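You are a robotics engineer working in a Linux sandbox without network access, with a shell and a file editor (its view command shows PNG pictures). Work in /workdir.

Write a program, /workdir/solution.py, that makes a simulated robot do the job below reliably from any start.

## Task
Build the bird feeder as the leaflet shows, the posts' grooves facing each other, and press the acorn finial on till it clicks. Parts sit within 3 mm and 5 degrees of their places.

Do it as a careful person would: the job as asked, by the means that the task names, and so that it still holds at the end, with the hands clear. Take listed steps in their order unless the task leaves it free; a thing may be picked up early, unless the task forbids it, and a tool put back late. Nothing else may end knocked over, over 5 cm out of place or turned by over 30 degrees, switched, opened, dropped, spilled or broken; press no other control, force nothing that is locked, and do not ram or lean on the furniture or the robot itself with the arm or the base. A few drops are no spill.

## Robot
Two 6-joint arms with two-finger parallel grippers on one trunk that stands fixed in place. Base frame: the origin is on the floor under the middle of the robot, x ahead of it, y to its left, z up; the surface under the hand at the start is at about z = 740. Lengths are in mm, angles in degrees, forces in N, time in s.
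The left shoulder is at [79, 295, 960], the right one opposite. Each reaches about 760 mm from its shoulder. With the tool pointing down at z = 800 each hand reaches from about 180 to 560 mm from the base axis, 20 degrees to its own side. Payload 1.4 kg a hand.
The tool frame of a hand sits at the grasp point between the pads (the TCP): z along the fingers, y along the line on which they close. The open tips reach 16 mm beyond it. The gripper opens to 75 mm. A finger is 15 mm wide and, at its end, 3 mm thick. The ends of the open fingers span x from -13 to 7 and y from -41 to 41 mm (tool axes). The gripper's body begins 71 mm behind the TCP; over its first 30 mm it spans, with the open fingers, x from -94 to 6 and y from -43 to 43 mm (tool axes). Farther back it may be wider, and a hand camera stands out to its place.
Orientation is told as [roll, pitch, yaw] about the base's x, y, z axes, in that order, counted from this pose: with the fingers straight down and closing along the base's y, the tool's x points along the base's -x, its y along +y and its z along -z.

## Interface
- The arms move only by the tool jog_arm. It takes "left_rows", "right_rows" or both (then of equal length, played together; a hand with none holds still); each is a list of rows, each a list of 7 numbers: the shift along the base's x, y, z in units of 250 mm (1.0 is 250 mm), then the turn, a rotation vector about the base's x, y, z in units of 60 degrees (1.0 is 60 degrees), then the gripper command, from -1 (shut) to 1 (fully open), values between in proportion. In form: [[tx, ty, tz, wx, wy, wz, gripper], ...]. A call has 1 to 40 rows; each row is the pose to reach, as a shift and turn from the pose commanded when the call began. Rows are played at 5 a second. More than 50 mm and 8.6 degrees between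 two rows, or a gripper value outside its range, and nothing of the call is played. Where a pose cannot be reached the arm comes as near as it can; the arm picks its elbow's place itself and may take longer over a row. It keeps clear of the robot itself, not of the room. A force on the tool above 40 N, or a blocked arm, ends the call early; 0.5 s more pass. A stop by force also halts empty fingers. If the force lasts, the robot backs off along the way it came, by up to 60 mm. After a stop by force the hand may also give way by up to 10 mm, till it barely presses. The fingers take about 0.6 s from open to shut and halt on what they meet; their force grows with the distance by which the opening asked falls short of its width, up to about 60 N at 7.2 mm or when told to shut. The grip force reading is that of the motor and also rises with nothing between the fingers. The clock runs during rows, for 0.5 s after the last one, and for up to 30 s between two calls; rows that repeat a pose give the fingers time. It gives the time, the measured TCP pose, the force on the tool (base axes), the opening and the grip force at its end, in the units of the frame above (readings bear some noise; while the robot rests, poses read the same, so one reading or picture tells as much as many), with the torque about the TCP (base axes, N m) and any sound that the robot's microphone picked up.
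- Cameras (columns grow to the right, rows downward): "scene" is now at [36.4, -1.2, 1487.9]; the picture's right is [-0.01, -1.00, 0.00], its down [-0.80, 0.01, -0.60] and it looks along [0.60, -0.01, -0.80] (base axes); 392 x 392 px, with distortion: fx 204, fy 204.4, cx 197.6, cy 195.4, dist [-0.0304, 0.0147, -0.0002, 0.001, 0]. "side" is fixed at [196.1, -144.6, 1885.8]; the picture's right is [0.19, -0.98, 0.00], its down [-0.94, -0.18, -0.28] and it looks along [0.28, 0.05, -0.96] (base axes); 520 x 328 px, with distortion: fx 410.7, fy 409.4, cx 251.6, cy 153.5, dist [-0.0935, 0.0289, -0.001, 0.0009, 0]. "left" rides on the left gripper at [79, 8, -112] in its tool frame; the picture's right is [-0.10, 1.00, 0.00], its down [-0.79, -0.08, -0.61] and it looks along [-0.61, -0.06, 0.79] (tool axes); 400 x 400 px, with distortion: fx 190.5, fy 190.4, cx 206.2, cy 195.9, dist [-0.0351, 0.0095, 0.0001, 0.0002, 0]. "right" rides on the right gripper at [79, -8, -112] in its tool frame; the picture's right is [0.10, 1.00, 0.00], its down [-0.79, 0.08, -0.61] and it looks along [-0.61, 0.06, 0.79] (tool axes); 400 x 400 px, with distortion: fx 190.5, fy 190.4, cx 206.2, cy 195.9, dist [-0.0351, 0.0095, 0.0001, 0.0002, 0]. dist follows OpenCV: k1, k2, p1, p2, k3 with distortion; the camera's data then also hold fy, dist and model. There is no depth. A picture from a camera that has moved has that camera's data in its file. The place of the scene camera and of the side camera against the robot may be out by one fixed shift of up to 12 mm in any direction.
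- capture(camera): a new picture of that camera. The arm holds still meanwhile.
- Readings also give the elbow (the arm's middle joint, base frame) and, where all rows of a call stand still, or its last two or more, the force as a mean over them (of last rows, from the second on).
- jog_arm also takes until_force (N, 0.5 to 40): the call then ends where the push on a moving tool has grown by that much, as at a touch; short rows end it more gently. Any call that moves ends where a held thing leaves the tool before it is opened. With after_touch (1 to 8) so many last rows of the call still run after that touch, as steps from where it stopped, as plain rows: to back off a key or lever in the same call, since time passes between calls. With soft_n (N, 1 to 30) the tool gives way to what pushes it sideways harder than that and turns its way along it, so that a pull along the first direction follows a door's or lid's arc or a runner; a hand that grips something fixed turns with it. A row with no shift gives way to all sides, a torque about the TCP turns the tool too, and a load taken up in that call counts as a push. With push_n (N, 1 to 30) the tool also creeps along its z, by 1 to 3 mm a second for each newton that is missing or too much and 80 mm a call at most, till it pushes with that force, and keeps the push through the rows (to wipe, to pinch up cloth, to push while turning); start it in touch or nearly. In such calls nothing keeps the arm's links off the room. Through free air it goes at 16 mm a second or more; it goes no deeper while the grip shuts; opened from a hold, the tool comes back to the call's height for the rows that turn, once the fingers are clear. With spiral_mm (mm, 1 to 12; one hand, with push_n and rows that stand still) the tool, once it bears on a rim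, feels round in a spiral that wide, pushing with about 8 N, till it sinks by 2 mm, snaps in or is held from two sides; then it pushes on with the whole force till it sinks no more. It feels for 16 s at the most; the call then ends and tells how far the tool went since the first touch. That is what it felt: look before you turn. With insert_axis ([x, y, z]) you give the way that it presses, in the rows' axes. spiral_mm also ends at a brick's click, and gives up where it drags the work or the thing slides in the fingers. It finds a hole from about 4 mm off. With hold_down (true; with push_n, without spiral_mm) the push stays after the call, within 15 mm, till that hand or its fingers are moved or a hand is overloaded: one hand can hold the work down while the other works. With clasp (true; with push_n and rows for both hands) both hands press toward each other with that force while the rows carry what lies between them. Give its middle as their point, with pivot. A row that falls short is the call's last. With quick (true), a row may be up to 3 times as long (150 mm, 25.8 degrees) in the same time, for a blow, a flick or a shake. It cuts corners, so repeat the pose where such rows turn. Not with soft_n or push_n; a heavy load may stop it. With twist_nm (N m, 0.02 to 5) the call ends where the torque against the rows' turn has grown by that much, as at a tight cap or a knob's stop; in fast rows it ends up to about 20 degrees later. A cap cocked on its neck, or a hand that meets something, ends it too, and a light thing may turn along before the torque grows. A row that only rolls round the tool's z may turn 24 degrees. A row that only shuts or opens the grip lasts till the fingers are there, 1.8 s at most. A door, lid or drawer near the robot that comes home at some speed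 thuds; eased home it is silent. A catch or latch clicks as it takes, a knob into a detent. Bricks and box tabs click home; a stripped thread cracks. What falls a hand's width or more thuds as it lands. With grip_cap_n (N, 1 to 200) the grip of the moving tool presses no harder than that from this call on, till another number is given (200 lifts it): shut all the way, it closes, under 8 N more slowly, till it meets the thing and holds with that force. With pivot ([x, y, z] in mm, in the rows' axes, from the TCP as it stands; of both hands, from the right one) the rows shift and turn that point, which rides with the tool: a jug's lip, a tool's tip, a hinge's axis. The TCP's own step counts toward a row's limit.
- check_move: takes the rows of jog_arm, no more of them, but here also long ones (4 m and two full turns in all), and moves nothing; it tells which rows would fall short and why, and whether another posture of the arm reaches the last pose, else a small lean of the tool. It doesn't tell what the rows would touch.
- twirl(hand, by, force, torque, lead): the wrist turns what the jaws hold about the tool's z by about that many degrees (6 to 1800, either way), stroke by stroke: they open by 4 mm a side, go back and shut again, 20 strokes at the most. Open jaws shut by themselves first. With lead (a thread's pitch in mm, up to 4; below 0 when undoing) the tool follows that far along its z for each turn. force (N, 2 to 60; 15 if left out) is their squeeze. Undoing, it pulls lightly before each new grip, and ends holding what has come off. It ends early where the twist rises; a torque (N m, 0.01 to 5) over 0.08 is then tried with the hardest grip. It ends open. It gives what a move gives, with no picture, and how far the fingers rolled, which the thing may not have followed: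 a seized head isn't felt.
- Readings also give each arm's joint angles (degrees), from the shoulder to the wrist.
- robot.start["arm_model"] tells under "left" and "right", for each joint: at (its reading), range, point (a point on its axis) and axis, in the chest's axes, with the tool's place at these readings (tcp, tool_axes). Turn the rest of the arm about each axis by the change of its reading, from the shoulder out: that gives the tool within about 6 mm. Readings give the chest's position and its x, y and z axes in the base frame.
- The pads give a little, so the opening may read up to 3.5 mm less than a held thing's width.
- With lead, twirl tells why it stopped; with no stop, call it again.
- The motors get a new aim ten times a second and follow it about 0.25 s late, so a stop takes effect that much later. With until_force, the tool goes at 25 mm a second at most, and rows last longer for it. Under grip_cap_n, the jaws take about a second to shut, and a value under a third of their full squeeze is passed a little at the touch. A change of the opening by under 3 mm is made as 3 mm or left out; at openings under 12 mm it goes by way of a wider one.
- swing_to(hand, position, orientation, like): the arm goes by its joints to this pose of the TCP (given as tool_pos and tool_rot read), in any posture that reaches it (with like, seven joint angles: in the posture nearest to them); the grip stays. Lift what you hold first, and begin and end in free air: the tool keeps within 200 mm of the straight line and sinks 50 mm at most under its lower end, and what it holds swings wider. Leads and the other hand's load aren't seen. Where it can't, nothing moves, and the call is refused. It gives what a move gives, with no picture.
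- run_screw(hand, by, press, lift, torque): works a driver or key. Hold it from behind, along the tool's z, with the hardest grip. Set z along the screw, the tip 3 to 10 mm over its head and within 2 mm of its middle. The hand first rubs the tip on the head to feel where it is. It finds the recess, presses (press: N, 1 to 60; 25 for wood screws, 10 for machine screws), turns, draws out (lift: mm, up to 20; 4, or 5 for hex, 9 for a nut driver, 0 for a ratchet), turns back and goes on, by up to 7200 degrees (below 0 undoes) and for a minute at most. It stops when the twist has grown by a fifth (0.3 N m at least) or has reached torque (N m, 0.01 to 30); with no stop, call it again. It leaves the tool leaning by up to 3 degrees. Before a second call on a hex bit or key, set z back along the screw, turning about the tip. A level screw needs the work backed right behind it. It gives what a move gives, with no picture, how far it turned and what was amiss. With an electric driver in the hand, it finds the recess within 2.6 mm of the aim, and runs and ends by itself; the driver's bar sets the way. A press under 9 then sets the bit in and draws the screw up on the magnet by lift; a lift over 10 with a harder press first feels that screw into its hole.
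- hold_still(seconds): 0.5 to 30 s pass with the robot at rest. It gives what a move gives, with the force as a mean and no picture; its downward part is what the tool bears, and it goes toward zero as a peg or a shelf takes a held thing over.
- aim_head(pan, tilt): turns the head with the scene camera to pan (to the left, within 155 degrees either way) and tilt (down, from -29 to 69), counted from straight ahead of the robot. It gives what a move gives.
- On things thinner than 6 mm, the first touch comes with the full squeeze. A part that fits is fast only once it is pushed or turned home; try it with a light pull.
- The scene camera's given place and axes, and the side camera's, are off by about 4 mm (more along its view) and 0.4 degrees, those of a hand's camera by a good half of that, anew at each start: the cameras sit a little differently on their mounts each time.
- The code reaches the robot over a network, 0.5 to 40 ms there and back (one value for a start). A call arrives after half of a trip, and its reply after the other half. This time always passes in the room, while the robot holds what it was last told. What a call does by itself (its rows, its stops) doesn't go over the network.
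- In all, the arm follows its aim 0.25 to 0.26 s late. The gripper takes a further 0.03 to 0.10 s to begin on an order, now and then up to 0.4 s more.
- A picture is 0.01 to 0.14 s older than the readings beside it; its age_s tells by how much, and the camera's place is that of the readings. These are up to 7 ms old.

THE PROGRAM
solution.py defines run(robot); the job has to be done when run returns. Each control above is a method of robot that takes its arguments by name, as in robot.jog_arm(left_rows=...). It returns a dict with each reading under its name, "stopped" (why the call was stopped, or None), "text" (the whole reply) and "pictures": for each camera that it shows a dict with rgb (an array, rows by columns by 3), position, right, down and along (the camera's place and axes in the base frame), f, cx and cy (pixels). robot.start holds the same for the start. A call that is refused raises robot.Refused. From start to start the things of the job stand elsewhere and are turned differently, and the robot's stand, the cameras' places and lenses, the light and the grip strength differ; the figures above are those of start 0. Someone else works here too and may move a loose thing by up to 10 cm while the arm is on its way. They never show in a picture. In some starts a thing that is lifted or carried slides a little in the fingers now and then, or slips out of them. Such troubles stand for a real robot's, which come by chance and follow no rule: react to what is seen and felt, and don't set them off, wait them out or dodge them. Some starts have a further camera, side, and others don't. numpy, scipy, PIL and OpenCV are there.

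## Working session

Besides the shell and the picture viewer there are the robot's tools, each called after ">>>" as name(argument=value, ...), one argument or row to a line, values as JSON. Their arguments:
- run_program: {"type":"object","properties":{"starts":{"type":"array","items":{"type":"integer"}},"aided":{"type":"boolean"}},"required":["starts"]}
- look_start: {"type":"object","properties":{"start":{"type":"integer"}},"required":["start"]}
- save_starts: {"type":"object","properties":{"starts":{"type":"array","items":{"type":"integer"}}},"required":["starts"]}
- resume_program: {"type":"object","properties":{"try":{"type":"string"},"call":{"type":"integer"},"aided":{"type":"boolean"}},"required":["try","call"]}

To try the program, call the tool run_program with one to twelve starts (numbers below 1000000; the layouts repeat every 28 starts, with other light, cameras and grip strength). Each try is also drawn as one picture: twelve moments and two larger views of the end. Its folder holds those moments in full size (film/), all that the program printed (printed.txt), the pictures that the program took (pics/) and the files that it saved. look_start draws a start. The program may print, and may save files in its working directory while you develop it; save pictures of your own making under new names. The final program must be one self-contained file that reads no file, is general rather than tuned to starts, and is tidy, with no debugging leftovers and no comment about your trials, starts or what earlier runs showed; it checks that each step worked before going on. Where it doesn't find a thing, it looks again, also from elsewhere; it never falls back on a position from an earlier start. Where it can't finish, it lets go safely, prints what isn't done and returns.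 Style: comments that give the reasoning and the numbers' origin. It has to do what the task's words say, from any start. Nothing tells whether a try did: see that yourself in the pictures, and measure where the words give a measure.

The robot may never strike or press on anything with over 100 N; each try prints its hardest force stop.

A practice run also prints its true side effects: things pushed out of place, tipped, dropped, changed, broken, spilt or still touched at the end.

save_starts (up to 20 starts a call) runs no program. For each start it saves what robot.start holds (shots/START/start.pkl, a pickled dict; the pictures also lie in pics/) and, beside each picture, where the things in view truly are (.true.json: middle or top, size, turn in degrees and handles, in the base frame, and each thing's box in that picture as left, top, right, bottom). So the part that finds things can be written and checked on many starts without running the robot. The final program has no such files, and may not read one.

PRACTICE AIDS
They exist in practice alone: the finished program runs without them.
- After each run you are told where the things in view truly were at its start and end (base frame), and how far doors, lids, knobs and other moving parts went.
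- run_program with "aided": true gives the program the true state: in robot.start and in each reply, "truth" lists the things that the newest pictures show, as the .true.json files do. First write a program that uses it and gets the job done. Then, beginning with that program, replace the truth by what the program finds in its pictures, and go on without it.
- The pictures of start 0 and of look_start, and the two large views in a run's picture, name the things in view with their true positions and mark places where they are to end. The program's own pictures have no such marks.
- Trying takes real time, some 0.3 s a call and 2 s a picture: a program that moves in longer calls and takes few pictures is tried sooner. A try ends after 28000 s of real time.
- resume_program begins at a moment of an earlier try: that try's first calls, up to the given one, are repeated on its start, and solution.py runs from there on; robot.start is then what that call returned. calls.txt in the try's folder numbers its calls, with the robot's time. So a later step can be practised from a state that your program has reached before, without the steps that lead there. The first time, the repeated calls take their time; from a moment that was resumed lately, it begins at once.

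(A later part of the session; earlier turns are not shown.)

```bash
cd /workdir && ls -la . src runs && cat src/10_geometry.py
```

```text
.:
total 168
drwxr-xr-x  8 agent agent  4096 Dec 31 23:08 .
drwxr-xr-x 22 root  root   4096 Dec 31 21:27 ..
-rw-r--r--  1 agent agent   439 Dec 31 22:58 an1.py
-rw-r--r--  1 agent agent   806 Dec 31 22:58 an2.py
-rw-r--r--  1 agent agent   625 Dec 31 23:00 an3.py
-rw-r--r--  1 agent agent  1094 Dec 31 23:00 an4.py
-rw-r--r--  1 agent agent  2061 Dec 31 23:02 an5.py
-rw-r--r--  1 agent agent  1034 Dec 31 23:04 an6.py
-rw-r--r--  1 agent agent   944 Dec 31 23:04 an7.py
-rw-r--r--  1 agent agent  1865 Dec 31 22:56 armfit.py
-rw-r--r--  1 agent agent  6029 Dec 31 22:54 ba.py
-rw-r--r--  1 agent agent  1044 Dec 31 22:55 ba2.py
-rw-r--r--  1 agent agent  8840 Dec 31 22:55 ba26.pkl
-rw-r--r--  1 agent agent  8942 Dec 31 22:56 ba26b.pkl
-rw-r--r--  1 agent agent  4219 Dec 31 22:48 explib.py
-rw-r--r--  1 agent agent  1340 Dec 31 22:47 kin0.py
-rw-r--r--  1 agent agent   974 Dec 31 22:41 lay.py
-rw-r--r--  1 agent agent  3062 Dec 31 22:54 models0.py
drwxr-xr-x  2 agent agent  4096 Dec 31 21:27 pics
-rw-r--r--  1 agent agent   690 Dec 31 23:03 prog.py
drwxr-xr-x  7 agent agent  4096 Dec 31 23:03 runs
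-rw-r--r--  1 agent agent   687 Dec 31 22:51 sheet.py
drwxr-xr-x 30 agent agent  4096 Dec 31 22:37 shots
-rw-r--r--  1 agent agent  4909 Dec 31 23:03 solution.py
drwxr-xr-x  2 agent agent  4096 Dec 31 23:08 src
drwxr-xr-x  3 agent agent  4096 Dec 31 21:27 start0
-rw-r--r--  1 agent agent 15774 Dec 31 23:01 startcams.pkl
-rw-r--r--  1 agent agent   520 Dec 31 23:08 t_gamma.py
drwxr-xr-x  2 agent agent  4096 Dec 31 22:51 v
-rw-r--r--  1 agent agent  5898 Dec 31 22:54 vis.py

runs:
total 28
drwxr-xr-x 7 agent agent 4096 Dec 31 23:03 .
drwxr-xr-x 8 agent agent 4096 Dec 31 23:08 ..
drwxr-xr-x 3 agent agent 4096 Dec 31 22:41 003_start9
drwxr-xr-x 4 agent agent 4096 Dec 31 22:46 004_start0
drwxr-xr-x 4 agent agent 4096 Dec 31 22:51 005_start26
drwxr-xr-x 4 agent agent 4096 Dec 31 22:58 006_start0
drwxr-xr-x 4 agent agent 4096 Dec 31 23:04 007_start0

src:
total 44
drwxr-xr-x 2 agent agent  4096 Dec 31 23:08 .
drwxr-xr-x 8 agent agent  4096 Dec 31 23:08 ..
-rw-r--r-- 1 agent agent  5781 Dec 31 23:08 10_geometry.py
-rw-r--r-- 1 agent agent  9386 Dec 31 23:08 20_shapes.py
-rw-r--r-- 1 agent agent 14727 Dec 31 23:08 30_picture.py
import itertools
import math

import cv2
import numpy as np
from scipy.spatial import ConvexHull

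# ---------------------------------------------------------------------------
# Geometry. Poses are 4 x 4 matrices; lengths in mm, angles in degrees.
# ---------------------------------------------------------------------------

RAD = math.pi / 180
UP = np.array([0.0, 0.0, 1.0])
CORNERS = ((1, 1), (-1, 1), (-1, -1), (1, -1))


def shift(x=0.0, y=0.0, z=0.0):
    M = np.eye(4)
    M[:3, 3] = x, y, z
    return M


def turn(axis, angle):
    i, j = {"x": (1, 2), "y": (2, 0), "z": (0, 1)}[axis]
    M = np.eye(4)
    M[i, i] = M[j, j] = math.cos(angle * RAD)
    M[j, i] = math.sin(angle * RAD)
    M[i, j] = -M[j, i]
    return M


def inverse(M):
    N = np.eye(4)
    N[:3, :3] = M[:3, :3].T
    N[:3, 3] = -M[:3, 3] @ M[:3, :3]
    return N


def carry(M, points):
    return np.asarray(points) @ M[:3, :3].T + M[:3, 3]


def nudge(step, pivot=(0.0, 0.0, 0.0)):
    """The pose change that turns by step[3:] about pivot and shifts by step[:3]."""
    M = np.eye(4)
    M[:3, :3] = cv2.Rodrigues(np.asarray(step[3:], float) * RAD)[0]
    M[:3, 3] = step[:3] + (pivot - M[:3, :3] @ pivot)
    return M


def rotation_vector(M):
    R = M[:3, :3]
    axis = np.array([R[2, 1] - R[1, 2], R[0, 2] - R[2, 0], R[1, 0] - R[0, 1]]) / 2
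    sine, cosine = np.linalg.norm(axis), (np.trace(R) - 1) / 2
    if sine < 1e-6:
        return axis / RAD if cosine > 0 else cv2.Rodrigues(R.copy())[0].ravel() / RAD
    return axis / sine * math.atan2(sine, cosine) / RAD


def difference(A, B):
    """Shift and rotation vector, in the outer frame's axes, that take B to A."""
    return np.concatenate([A[:3, 3] - B[:3, 3], rotation_vector(A @ inverse(B))])


def blend(A, B, share):
    return nudge(difference(B, A) * share, A[:3, 3]) @ A


def angle_between(u, v):
    return math.acos(np.clip(u @ v / np.linalg.norm(u) / np.linalg.norm(v), -1, 1)) / RAD


def heading(M):
    return math.atan2(M[1, 0], M[0, 0]) / RAD


def cross_matrix(v):
    return np.array([[0, -v[2], v[1]], [v[2], 0, -v[0]], [-v[1], v[0], 0]])


def twists(axes, pivot):
    """Twists about the world's origin for unit shifts along, and turns about, three axes."""
    out = np.zeros((6, 6))
    out[:3, :3] = axes
    out[:3, 3:] = cross_matrix(pivot) @ axes * RAD
    out[3:, 3:] = axes
    return out


# ---------------------------------------------------------------------------
# Arm kinematics. Lengths and ranges are those of robot.start["arm_model"];
# signs are chosen so that one set of formulas serves both arms.
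# ---------------------------------------------------------------------------

TOOL_DOWN = np.diag([-1.0, 1.0, -1.0, 1.0])
WRIST_TO_TCP = np.array([44.0, 0.0, 166.3])
UPPER_ARM, FOREARM, FOREARM_BEND, WRIST_LINK = 264.0, math.hypot(245, 60), math.atan2(60, 245), 74.0
# The elbow is straight at 13.8 degrees and is kept from it, as it would flip there.
JOINT_LOW = np.array([-140.0, -88.0, 18.0, -88.0, -88.0, -118.0])
JOINT_HIGH = np.array([140.0, 118.0, 175.0, 88.0, 88.0, 118.0])


def from_roll_pitch_yaw(position, angles):
    return shift(*position) @ turn("z", angles[2]) @ turn("y", angles[1]) @ turn("x", angles[0]) @ TOOL_DOWN


def chain(side, q):
    """Points on the six joint axes, their directions, and the tool's pose."""
    waist = shift(60, 300 * side, 960) @ turn("z", q[0])
    upper = waist @ shift(20) @ turn("y", q[1])
    fore = upper @ shift(z=UPPER_ARM) @ turn("y", q[2] - 90)
    link = fore @ shift(245, 0, 60) @ turn("y", q[3] - 90)
    wrist = link @ shift(z=-WRIST_LINK) @ turn("x", q[4])
    tool = wrist @ turn("z", q[5]) @ TOOL_DOWN @ shift(*WRIST_TO_TCP)
    points = np.array([M[:3, 3] for M in (waist, upper, fore, link, wrist, wrist)])
    axes = np.array([UP, upper[:3, 1], fore[:3, 1], link[:3, 1], wrist[:3, 0], wrist[:3, 2]])
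    return points, axes, tool


def jacobian(side, q, point):
    """Shift of a point that rides with the tool, and the tool's turn, per degree of each joint."""
    points, axes, _ = chain(side, q)
    return np.vstack([np.cross(axes, point - points).T * RAD, axes.T])


def joint_angles(side, tool):
    """Closed-form inverse of chain(), elbow up; None beyond the arm's length."""
    x, y, z = tool[:3, 3] - tool[:3, :3] @ WRIST_TO_TCP - (60, 300 * side, 960)
    yaw = math.atan2(y, x) / RAD
    M = turn("z", -yaw) @ tool @ TOOL_DOWN
    pitch = math.atan2(M[0, 2], M[2, 2])
    out = math.hypot(x, y) - 20 + WRIST_LINK * math.sin(pitch)
    up = z + WRIST_LINK * math.cos(pitch)
    cosine = (out ** 2 + up ** 2 - UPPER_ARM ** 2 - FOREARM ** 2) / (2 * UPPER_ARM * FOREARM)
    if abs(cosine) > 1:
        return None
    bend = math.acos(cosine)
    shoulder = math.atan2(out, up) - math.atan2(FOREARM * math.sin(bend), UPPER_ARM + FOREARM * cosine)
    elbow = bend + FOREARM_BEND
    rest = (shoulder, elbow, pitch + math.pi - shoulder - elbow,
            math.asin(max(-1.0, min(1.0, -M[1, 2]))), math.atan2(M[1, 0], M[1, 1]))
    return np.array([yaw] + [a / RAD for a in rest])


def own_weight_torques(side, q):
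    """Torques (N m) of the arm's weight about its joints; rough masses do, they only shape the sag."""
    points, axes, tool = chain(side, q)
    masses = ((1.5, (points[1] + points[2]) / 2), (1.0, (points[2] + points[3]) / 2),
              (0.45, (points[3] + points[4]) / 2), (1.2, carry(tool, (-40, 0, -105))))
    torques = np.zeros(6)
    for link, (mass, centre) in zip((2, 3, 4, 6), masses):
        lever = centre - points[:link]
        torques[:link] += mass * 0.00981 * (lever[:, 0] * axes[:link, 1] - lever[:, 1] * axes[:link, 0])
    return torques


def joint_room(q):
    """Degrees from the nearest joint limit."""
    return min((q - JOINT_LOW).min(), (JOINT_HIGH - q).min())
```

```bash
cd /workdir && cat src/20_shapes.py src/30_picture.py
```

```text
# ---------------------------------------------------------------------------
# Shapes. Each is a union of convex solids (for sight lines and clearances)
# with the edges that a camera sees of it. The origin is the middle of the
# underside. Sizes were measured by fitting these edges to close-up pictures.
# ---------------------------------------------------------------------------

MOST_FACES = 14


def square(half, z, half_y=None, at=(0, 0)):
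    return np.array([(at[0] + half * i, at[1] + (half_y or half) * j, z) for i, j in CORNERS], float)


def circle(radius, z, count, at=(0, 0)):
    angles = np.arange(count) * 2 * math.pi / count
    return np.stack([at[0] + radius * np.cos(angles), at[1] + radius * np.sin(angles), np.full(count, z)], 1)


class Shape:
    def __init__(self, colour):
        self.colour = colour
        self.lines = np.zeros((0, 2, 3))
        self.lathes = []
        self.planes = np.zeros((0, MOST_FACES, 4))
        self.hulls, self.colours = [], []

    def solid(self, points, colour=None):
        faces = np.unique(ConvexHull(points).equations.round(4), axis=0)
        padded = np.tile([0.0, 0.0, 0.0, -1e4], (1, MOST_FACES, 1))
        padded[0, :len(faces)] = faces
        self.planes = np.concatenate([self.planes, padded])
        self.hulls.append(np.array(points, float))
        self.colours.append(colour or self.colour)
        self.corners = np.concatenate(self.hulls)
        self.centre = (self.corners.min(0) + self.corners.max(0)) / 2
        self.radius = np.linalg.norm(self.corners - self.centre, axis=1).max()
        return self

    def box(self, half, low, high, half_y=None, at=(0, 0)):
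        return self.solid(np.vstack([square(half, low, half_y, at), square(half, high, half_y, at)]))

    def fence(self, inner, outer, low, high):
        """Four bars round a square opening."""
        middle, half = (inner + outer) / 2, (outer - inner) / 2
        for sign in (1, -1):
            self.box(half, low, high, outer, (sign * middle, 0)).box(outer, low, high, half, (0, sign * middle))
        return self.wires(square(outer, low), square(outer, high)).wires(square(inner, low), square(inner, high))

    def loop(self, points):
        self.lines = np.concatenate([self.lines, np.stack([np.roll(points, 1, 0), points], 1)])
        return self

    def wires(self, lower, upper):
        self.lines = np.concatenate([self.lines, np.stack([lower, upper], 1)])
        self.loop(lower).loop(upper)
        self.lines = self.lines[np.sort(np.unique(self.lines, axis=0, return_index=True)[1])]
        return self

    def prism(self, lower, upper, colour=None):
        return self.wires(lower, upper).solid(np.vstack([lower, upper]), colour)

    def lathe(self, profile, creases=(), colour=None):
        """A turned body from (radius, height) pairs; creases are the pairs that show as a line."""
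        self.lathes.append((np.array([(0, profile[0][1]), *profile, (0, profile[-1][1])], float), creases))
        for lower, upper in zip(profile, profile[1:]):
            self.solid(np.vstack([circle(*lower, 12), circle(*upper, 12)]), colour)
        return self

    def edges(self, eye):
        """End points of the lines, with the outlines that turned bodies show to this eye."""
        found = [self.lines]
        away, bearing = math.hypot(eye[0], eye[1]) + 1e-6, math.atan2(eye[1], eye[0])
        count = 20
        between = (np.arange(count) + 0.5) * 2 * math.pi / count
        for profile, creases in self.lathes:
            outward, upward = np.diff(profile[:, 1]), -np.diff(profile[:, 0])
            above = upward * (eye[2] - profile[:-1, 1])
            for k in np.flatnonzero(outward):
                cosine = (profile[k, 0] - above[k] / outward[k]) / away
                if abs(cosine) < 1:
                    found.append([[(r * math.cos(a), r * math.sin(a), z) for r, z in profile[k:k + 2]]
                                  for a in (bearing + math.acos(cosine), bearing - math.acos(cosine))])
            facing = outward[:, None] * (away * np.cos(between - bearing) - profile[:-1, :1]) + above[:, None] > 0
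            for k in range(1, len(profile) - 1):
                ring = circle(profile[k, 0] / math.cos(math.pi / count) ** 0.67, profile[k, 1], count)
                shown = (facing[k - 1] != facing[k]) | (facing[k] & (k - 1 in creases))
                found.append(np.stack([ring, np.roll(ring, -1, 0)], 1)[shown])
        return np.concatenate(found)

    def heights(self, points):
        """Height of each point over each face of each solid."""
        flat = self.planes.reshape(-1, 4)
        return (points @ flat[:, :3].T + flat[:, 3]).reshape(len(points), -1, MOST_FACES)

    def distance(self, points):
        """Never more than the true distance; negative inside."""
        return self.heights(points).max(2).min(1)

    def entries(self, eye, points, swell=0.0):
        """Share of the way from the eye to each point at which it enters each solid (inf: never)."""
        start, end = self.heights(eye[None]) - swell, self.heights(points) - swell
        with np.errstate(divide="ignore", invalid="ignore"):
            crossing = start / (start - end)
        enter = np.where(start > 0, np.where(end > 0, 2.0, crossing), 0.0).max(2)
        leave = np.where((start <= 0) & (end > 0), crossing, 1.0).min(2)
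        return np.where(enter < leave, enter, np.inf)

    def skin(self, spacing):
        """Points along the solids' edges, no farther apart than spacing."""
        points = [self.corners]
        for hull in self.hulls:
            lower, upper = np.split(hull, 2)
            for a, b in ((lower, upper), (lower, np.roll(lower, 1, 0)), (upper, np.roll(upper, 1, 0))):
                count = int(np.linalg.norm(a - b, axis=1).max() / spacing) + 1
                points += [a + (b - a) * k / count for k in range(1, count)]
        points = np.concatenate(points)
        return points[np.unique((points / (spacing / 3)).round(), axis=0, return_index=True)[1]]


FLOOR = 24.0            # top of the base's floor
SOCKET = 50.0           # the sockets lie this far from the base's middle, both ways
TENON = 16.0            # length of a post's tenon
POST_BODY = 100.0       # from the tenon's shoulder to the pin's foot
FRAME_THICK = 12.0
ROOF_PLUG = 8.0         # the part of the roof that sinks into the frame
ROOF_BLOCK = (47.0, 66.0)
ROOF_PIN_TOP = 94.0
CUPOLA_HIGH = 18.0
PANEL_HALF, PANEL_HIGH = 42.3, 98.0
RACK_SLOTS = (-90.0, -30.0, 30.0, 90.0)


def make_shapes():
    base = Shape("oak").box(90, 0, FLOOR).fence(82, 90, 0, 32).loop(square(82, FLOOR))
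    base.lathe([(5, FLOOR), (5, 34.5), (3.7, 36)], creases=(0,))
    for i, j in CORNERS:
        base.loop(square(7.4, FLOOR, at=(i * SOCKET, j * SOCKET)))

    # The grooves are on the post's +x and +y faces.
    top = TENON + POST_BODY
    section = [(12, 12), (2.6, 12), (2.6, 7), (-2.6, 7), (-2.6, 12), (-12, 12), (-12, -12), (12, -12),
               (12, -2.6), (7, -2.6), (7, 2.6), (12, 2.6)]
    post = Shape("cedar").box(12, TENON, top).wires(*(np.array([(x, y, z) for x, y in section]) for z in (TENON, top)))
    post.prism(square(7, 0), square(7, TENON)).lathe([(4, top), (4, 125.5), (2.8, 127)])

    frame = Shape("cedar").fence(38, 63, 0, FRAME_THICK)
    for i, j in CORNERS:
        frame.loop(circle(4.8, FRAME_THICK, 12, (i * SOCKET, j * SOCKET)))

    low, high = ROOF_BLOCK
    roof = Shape("green").prism(square(80, ROOF_PLUG), square(80, 14)).prism(square(80, 14), square(19, low))
    roof.prism(square(19, low), square(19, high), "pale").box(37, 0, ROOF_PLUG)
    roof.lathe([(4, high), (4, 92.5), (2.8, ROOF_PIN_TOP)], creases=(0,), colour="cedar")

    slab = square(PANEL_HALF, 0, 2), square(PANEL_HALF, PANEL_HIGH, 2)
    return {
        "base": base, "post": post, "frame": frame, "roof": roof,
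        "wall": Shape("pale").prism(*slab),
        "pane": Shape("glass").prism(*slab),
        "cone": Shape("pale").lathe([(24, 0), (24, 14), (4, 36)], creases=(0, 1)),
        "cupola": Shape("green").lathe([(28, 0), (28, 9), (6, CUPOLA_HIGH)], creases=(0, 1))
                                .loop(circle(4.4, CUPOLA_HIGH, 12)),
        "acorn": Shape("red").lathe([(11, 0), (11, 10), (8.4, 13), (12, 20), (11.3, 26), (2, 36)], creases=(0,)),
        "post rack": Shape("pale").prism(square(120, 0, 30), square(120, 26, 30)),
        "panel rack": Shape("pale").prism(square(120, 0, 55), square(120, 28, 55)),
    }


SHAPES = make_shapes()
SKINS = {kind: shape.skin(12) for kind, shape in SHAPES.items()}


def make_finger(sign):
    """One finger in the tool's axes with its pad at y = 0, as the other hand's camera shows it."""
    # Per height z: the rear edge's x, and the thickness at the front and at the rear.
    cuts = ((16, -5, 3, 3), (0, -21, 7, 11), (-22, -44, 13, 22), (-55, -90, 22, 46))
    rings = [np.array([(7, 0, z), (7, sign * front, z), (x, sign * rear, z), (x, 0, z)], float)
             for z, x, front, rear in cuts]
    finger = Shape("dark")
    for lower, upper in zip(rings, rings[1:]):
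        finger.solid(np.vstack([lower, upper]))
    return finger


FINGERS = {sign: make_finger(sign) for sign in (1, -1)}
FINGER_SKINS = {sign: finger.skin(7) for sign, finger in FINGERS.items()}
GRIPPER_BODY = Shape("dark").box(52, -88, -50, 52, (-44, 0)).box(29, -170, -88, 29, (-44, 0))
GRIPPER_SKIN = GRIPPER_BODY.skin(22)


# ---------------------------------------------------------------------------
# Pictures: colours, and the fit of a shape's edges to the edges seen.
# ---------------------------------------------------------------------------

# Colours as (log red/green, log blue/green) from neutral grey. Shade and blur move a colour
# toward grey, so each is a ray: its usual value, the weakest and strongest share of that,
# and the angle by which it may stray.
COLOURS = {
    "table": ((-0.13, 0.16), 0.4, 2.5, 40),
    "green": ((-0.21, -0.23), 0.35, 2.0, 32),
    "pale": ((0.135, -0.27), 0.3, 1.6, 17),
    "oak": ((0.26, -0.48), 0.55, 2.0, 12),
    "cedar": ((0.45, -0.37), 0.35, 2.0, 13),
    "red": ((0.69, -0.10), 0.35, 2.0, 19),
}
STEP = 0.25  # px between the points at which a line across an edge is read


def soft(x):
    return np.clip(0.5 + x, 0, 1)


class Picture:
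    def __init__(self, shot, grey=None):
        self.reported = shift(*shot["position"])
        u, _, vt = np.linalg.svd(np.array([shot["right"], shot["down"], shot["along"]]).T)
        self.reported[:3, :3] = u @ vt
        self.focal = np.array([shot["f"], shot.get("fy", shot["f"])])
        self.centre = np.array([shot["cx"], shot["cy"]])
        self.distortion = np.array(shot.get("dist", np.zeros(5)), float)
        rgb = np.asarray(shot["rgb"], np.float32)[..., :3]
        self.size = np.array(rgb.shape[1::-1])
        # Blur spreads light, not its gamma-coded value: only in linear light is an edge where it seems.
        self.light = (rgb / 255) ** GAMMA
        smooth = cv2.GaussianBlur(rgb, (0, 0), 0.7) + 4
        self.bright = smooth.mean(2)
        chroma = np.log(smooth[..., ::2] / smooth[..., 1:2])
        # The blue table is the white balance; a picture with little of it keeps the camera's last one.
        blue = (chroma[..., 1] - chroma[..., 0] > 0.14) & (chroma[..., 1] > 0.03) & (self.bright > 45)
        if blue.mean() > (0.01 if grey is None else 0.2):
            grey = np.median(chroma[blue], 0) - COLOURS["table"][0]
        self.grey = grey
        self.chroma = (chroma - (0 if grey is None else grey)).astype(np.float32)
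        self.matches = {}

    def match(self, colour):
        """How well each pixel fits the colour, from 0 to 1."""
        if colour not in self.matches:
            red, blue = self.chroma[..., 0], self.chroma[..., 1]
            if colour == "glass":    # a pane takes red out of whatever lies behind it
                fit = soft((0.09 - red) / 0.08) * (1 - self.match("table"))
            elif colour == "paper":
                fit = soft((0.13 - np.hypot(red - 0.015, blue + 0.04)) / 0.05) * soft((self.bright - 110) / 30)
            else:
                (u, v), weakest, strongest, stray = COLOURS[colour]
                along, across = (red * u + blue * v) / (u * u + v * v), (red * v - blue * u) / (u * u + v * v)
                fit = (soft((along - weakest) / 0.25) * soft((strongest - along) / 0.4)
                       * soft((stray - np.abs(np.arctan2(across, along)) / RAD) / (0.6 * stray)))
            self.matches[colour] = fit.astype(np.float32)
        return self.matches[colour]

    def project(self, points):
        """Pixels of points that are given in the camera's frame."""
        depth = np.maximum(points[..., 2], 1.0)
        x, y = points[..., 0] / depth, points[..., 1] / depth
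        k1, k2, p1, p2, k3 = self.distortion
        r = np.minimum(x * x + y * y, 3.0)
        gain = 1 + r * (k1 + r * (k2 + r * k3))
        return np.stack([x * gain + 2 * p1 * x * y + p2 * (r + 2 * x * x),
                         y * gain + 2 * p2 * x * y + p1 * (r + 2 * y * y)], -1) * self.focal + self.centre

    def rays(self, pixels):
        plain = (np.asarray(pixels, float).reshape(-1, 1, 2) - self.centre) / self.focal
        flat = cv2.undistortPoints(plain, np.eye(3), self.distortion).reshape(-1, 2)
        return np.column_stack([flat, np.ones(len(flat))])

    def contains(self, pixels, border=3):
        return ((pixels > border) & (pixels < self.size - 1 - border)).all(-1)

    @staticmethod
    def read(image, pixels, method=cv2.INTER_LINEAR):
        return cv2.remap(image, pixels.astype(np.float32), None, method, borderMode=cv2.BORDER_REPLICATE)


def unhidden(eye, points, bodies, balls=None):
    """Which points the eye sees past the bodies, given as (shape, pose, swell), and past the balls."""
    seen = np.ones(len(points), bool)
    ways = points - eye
    lengths = np.maximum((ways * ways).sum(1), 1e-9)

    def passes(centre, radius):
        nearest = np.clip(ways @ (centre - eye) / lengths, 0, 1)[:, None] * ways + eye
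        return seen & (((nearest - centre) ** 2).sum(1) < radius ** 2)

    for shape, pose, swell in bodies:
        near = np.flatnonzero(passes(carry(pose, shape.centre), shape.radius + max(swell, 0)))
        if len(near):
            back = inverse(pose)
            seen[near] = np.isinf(shape.entries(carry(back, eye), carry(back, points[near]), swell).min(1))
    for ball in () if balls is None else balls:
        seen &= ~passes(ball[:3], ball[3])
    return seen


class Outline:
    """Points on the visible edges of some rigidly joined shapes, as one picture should show them."""

    def __init__(self, picture, camera, members, others, balls=None, spacing=3.0):
        self.picture, self.camera = picture, camera
        eye, to_camera = camera[:3, 3], inverse(camera)
        # A shape's own edges lie on its skin, so it hides only what is a little under that.
        bodies = [(shape, pose, -0.35) for shape, pose in members] + others
        columns, self.expected = [], 0.0
        for shape, pose in members:
            ends = carry(pose, shape.edges(carry(inverse(pose), eye)))
            ends = ends[carry(to_camera, ends)[..., 2].min(1) > 15]
            pixels = picture.project(carry(to_camera, ends))
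            length = np.linalg.norm(pixels[:, 1] - pixels[:, 0], axis=1)
            count = np.clip(np.round(length / spacing), 1, 40).astype(int) * (length > 0.3)
            edge = np.repeat(np.arange(len(ends)), count)
            share = (np.arange(len(edge)) - np.repeat(np.cumsum(count) - count, count) + 0.5) / count[edge]
            way = ends[edge, 1] - ends[edge, 0]
            points = ends[edge, 0] + way * share[:, None]
            keep = picture.contains(picture.project(carry(to_camera, points))) & (points[:, 2] > TABLE - 2)
            keep[keep] = unhidden(eye, points[keep], bodies, balls)
            points, way, edge = points[keep], way[keep], edge[keep]
            if not len(points):
                continue
            pixels = picture.project(carry(to_camera, points))
            along = picture.project(carry(to_camera, points + way * 0.01)) - pixels
            normal = along[:, ::-1] * (-1, 1) / np.linalg.norm(along, axis=1)[:, None]
            # Which colour of this shape, if any, lies just to either side of the edge.
            sides = []
            for sign in (-1, 1):
                far = carry(inverse(pose) @ camera, picture.rays(pixels + sign * 0.6 * normal) * 3000)
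                entries = shape.entries(carry(inverse(pose), eye), far)
                sides.append(np.where(np.isinf(entries.min(1)), "", np.array(shape.colours)[entries.argmin(1)]))
            stands_for = np.minimum(length[edge] / count[edge], 6.0)
            columns.append((points, pixels, normal, np.stack(sides, 1), stands_for, np.bincount(edge)[edge]))
        self.length = 0.0
        if columns:
            self.points, self.pixels, self.normal, self.sides, self.span, self.fellows = (
                np.concatenate(column) for column in zip(*columns))
            self.length = self.span.sum()
            local = carry(to_camera, self.points)
            self.scale = picture.focal[0] / local[:, 2]
            slant = -(self.normal * local[:, :2]).sum(1) / local[:, 2]
            self.pull = np.column_stack([self.normal, slant]) * self.scale[:, None] @ camera[:3, :3].T

    def slopes(self, pivot):
        """Pixels that each edge point moves across its edge per mm and degree of a nudge about pivot."""
        return np.hstack([self.pull, np.cross(self.points - pivot, self.pull) * RAD])

    def scan(self, reach, step):
        """Across each edge point: offsets, edge strength, and the own colour's fit on either side."""
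        gap = max(1, round(1.0 / step))
        count = int(reach / step) + 2 * gap
        offsets = np.arange(-count, count + 1) * step
        across = self.pixels[:, None] + self.normal[:, None] * offsets[None, :, None]
        along = (self.normal[:, ::-1] * (1, -1))[:, None] * np.minimum(self.span / 3, 1.2)[:, None, None]
        light = sum(Picture.read(self.picture.light, across + k * along, cv2.INTER_CUBIC) for k in (-1, 0, 1)) / 3
        change = np.linalg.norm(light[:, 3 * gap:-gap] - light[:, gap:-3 * gap], axis=2)
        level = np.linalg.norm(light[:, 3 * gap:-gap] + light[:, gap:-3 * gap], axis=2) / 2
        own = np.where(self.sides[:, 0] != "", self.sides[:, 0], self.sides[:, 1])
        fits = np.zeros((2,) + change.shape, np.float32)
        for side, window in enumerate((slice(0, -4 * gap), slice(4 * gap, None))):
            wanted = np.where(self.sides[:, side] != "", self.sides[:, side], own)
            for colour in set(wanted) - {""}:
                rows = wanted == colour
                fits[side, rows] = Picture.read(self.picture.match(colour), across[rows][:, window])
        inside = (self.sides != "").T[:, :, None]
        fits[:, own == "pane"] = 1
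        return offsets[2 * gap:-2 * gap], change, change / (level + 0.03), (fits * inside).max(0), (fits * ~inside).max(0)

    def likeness(self, reach):
        """Table of how much each offset looks like this edge, for searching."""
        offsets, _, contrast, inner, outer = self.scan(reach, 1.0)
        rim = (self.sides == "").any(1)[:, None]
        table = np.minimum(contrast / 0.45, 1) * (0.25 + 0.75 * inner) * 0.6 + rim * (inner - outer) * 0.5 + inner * 0.15
        return offsets, (table * self.span[:, None]).astype(np.float32)

    def nearest_edges(self, reach):
        """Offset of the best edge near each point, its error in px (inf: none), and the colour's fit."""
        offsets, change, contrast, inner, _ = self.scan(reach.max() + 0.5, STEP)
        peak = np.zeros(change.shape, bool)
        peak[:, 1:-1] = (change[:, 1:-1] > change[:, :-2]) & (change[:, 1:-1] >= change[:, 2:])
        worth = peak * np.minimum(contrast, 0.7) * (0.3 + 0.7 * inner) * np.exp(-1.2 * (offsets / reach[:, None]) ** 2)
        worth[np.abs(offsets) > reach[:, None] + 0.3] = 0
        rows, best = np.arange(len(change)), np.clip(worth.argmax(1), 1, len(offsets) - 2)
        before, at, after = (change[rows, best + k] for k in (-1, 0, 1))
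        offset = offsets[best] + STEP * np.clip((before - after) / (2 * (before - 2 * at + after) - 1e-9), -1, 1)
        strength = contrast[rows, best]
        error = np.where((worth[rows, best] > 0) & (strength > 0.1), np.hypot(0.18, 0.07 / (strength + 1e-3)), np.inf)
        return offset, error, inner[:, len(offsets) // 2]


class Sighting:
    """Result of fitting shapes to a picture: a nudge about pivot, and what the edges say about it."""

    def __init__(self, picture, camera, members, others, balls, pivot, spread, rng):
        self.step, self.length = np.zeros(6), 0.0
        self.edge_share = self.colour_share = self.score = 0.0

        def outline(spacing):
            moved = nudge(self.step, pivot)
            return Outline(picture, camera, [(shape, moved @ pose) for shape, pose in members], others, balls, spacing)

        values, vectors = np.linalg.eigh(spread)
        root = vectors * np.sqrt(np.maximum(values, 1e-10))
        prior = np.linalg.inv(root @ root.T)
        seen = outline(3.0)
        self.expected = seen.length
        if seen.length < 15:
            return
        doubt = np.linalg.norm(seen.slopes(pivot) @ root, axis=1)
        if np.percentile(doubt, 80) > 0.9:
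            white, width = np.zeros(6), np.eye(6) * 1.2
            for reach in (3 * doubt.max() + 2, doubt.max() + 3):
                white, width = self.search(seen, pivot + self.step[:3], root, white, width, min(reach, 45), rng)
                self.step = root @ white
                seen = outline(3.0)
                if seen.length < 15:
                    return
        for widest in (2.5, 1.8, 1.2):
            reach = np.clip(2.5 * np.linalg.norm(seen.slopes(pivot) @ root, axis=1) + 0.8, 1.2, widest)
            offset, error, colour = seen.nearest_edges(reach)
            slopes = seen.slopes(pivot + self.step[:3])
            # Points of one edge share a bias (bevel, shade) of about 0.15 px and 0.1 mm: it must not average out.
            weight = 1 / (error ** 2 * 3 / seen.span + seen.fellows * (0.15 ** 2 + (0.1 * seen.scale) ** 2))
            change = np.zeros(6)
            for _ in range(6):
                trust = weight / (1 + ((offset - slopes @ change) / (0.45 * widest)) ** 2) ** 2
                self.information = slopes.T * trust @ slopes
                self.evidence = slopes.T @ (trust * (offset + slopes @ self.step))
                change = np.linalg.solve(self.information + prior, self.evidence) - self.step
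            self.step = self.step + change
            hit = np.isfinite(error) & (np.abs(offset - slopes @ change) < 0.7)
            self.length, self.last = seen.length, (seen, hit)
            self.edge_share = np.average(hit, weights=seen.span)
            self.colour_share = np.average(colour, weights=seen.span)
            self.score = (seen.span * (hit * (0.5 + 0.5 * colour) - 0.35)).sum()
            if widest > 1.2:
                seen = outline(3.0)
                if seen.length < 15:
                    break
        self.surprise = float(self.step @ prior @ self.step)

    def search(self, seen, pivot, root, white, width, reach, rng):
        """Cross-entropy search in the prior's whitened coordinates, on the tabled likeness."""
        offsets, table = seen.likeness(reach)
        rows = np.arange(0, len(table), len(table) // 300 + 1)
        slopes, start = seen.slopes(pivot)[rows] @ root, white
        for _ in range(4):
            tries = white + rng.standard_normal((700, 6)) @ width.T
            columns = np.clip(np.rint((tries - start) @ slopes.T - offsets[0]), 0, len(offsets) - 1).astype(int)
            score = table[rows, columns].sum(1) / seen.span[rows].sum() - 0.005 * (tries ** 2).sum(1)
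            best = tries[np.argsort(-score)[:24]]
            white = best[:8].mean(0)
            width = np.linalg.cholesky(np.cov(best.T) + 1e-3 * np.eye(6))
        return white, width * 1.5


GAMMA = 2.2
TABLE = 740.0
```

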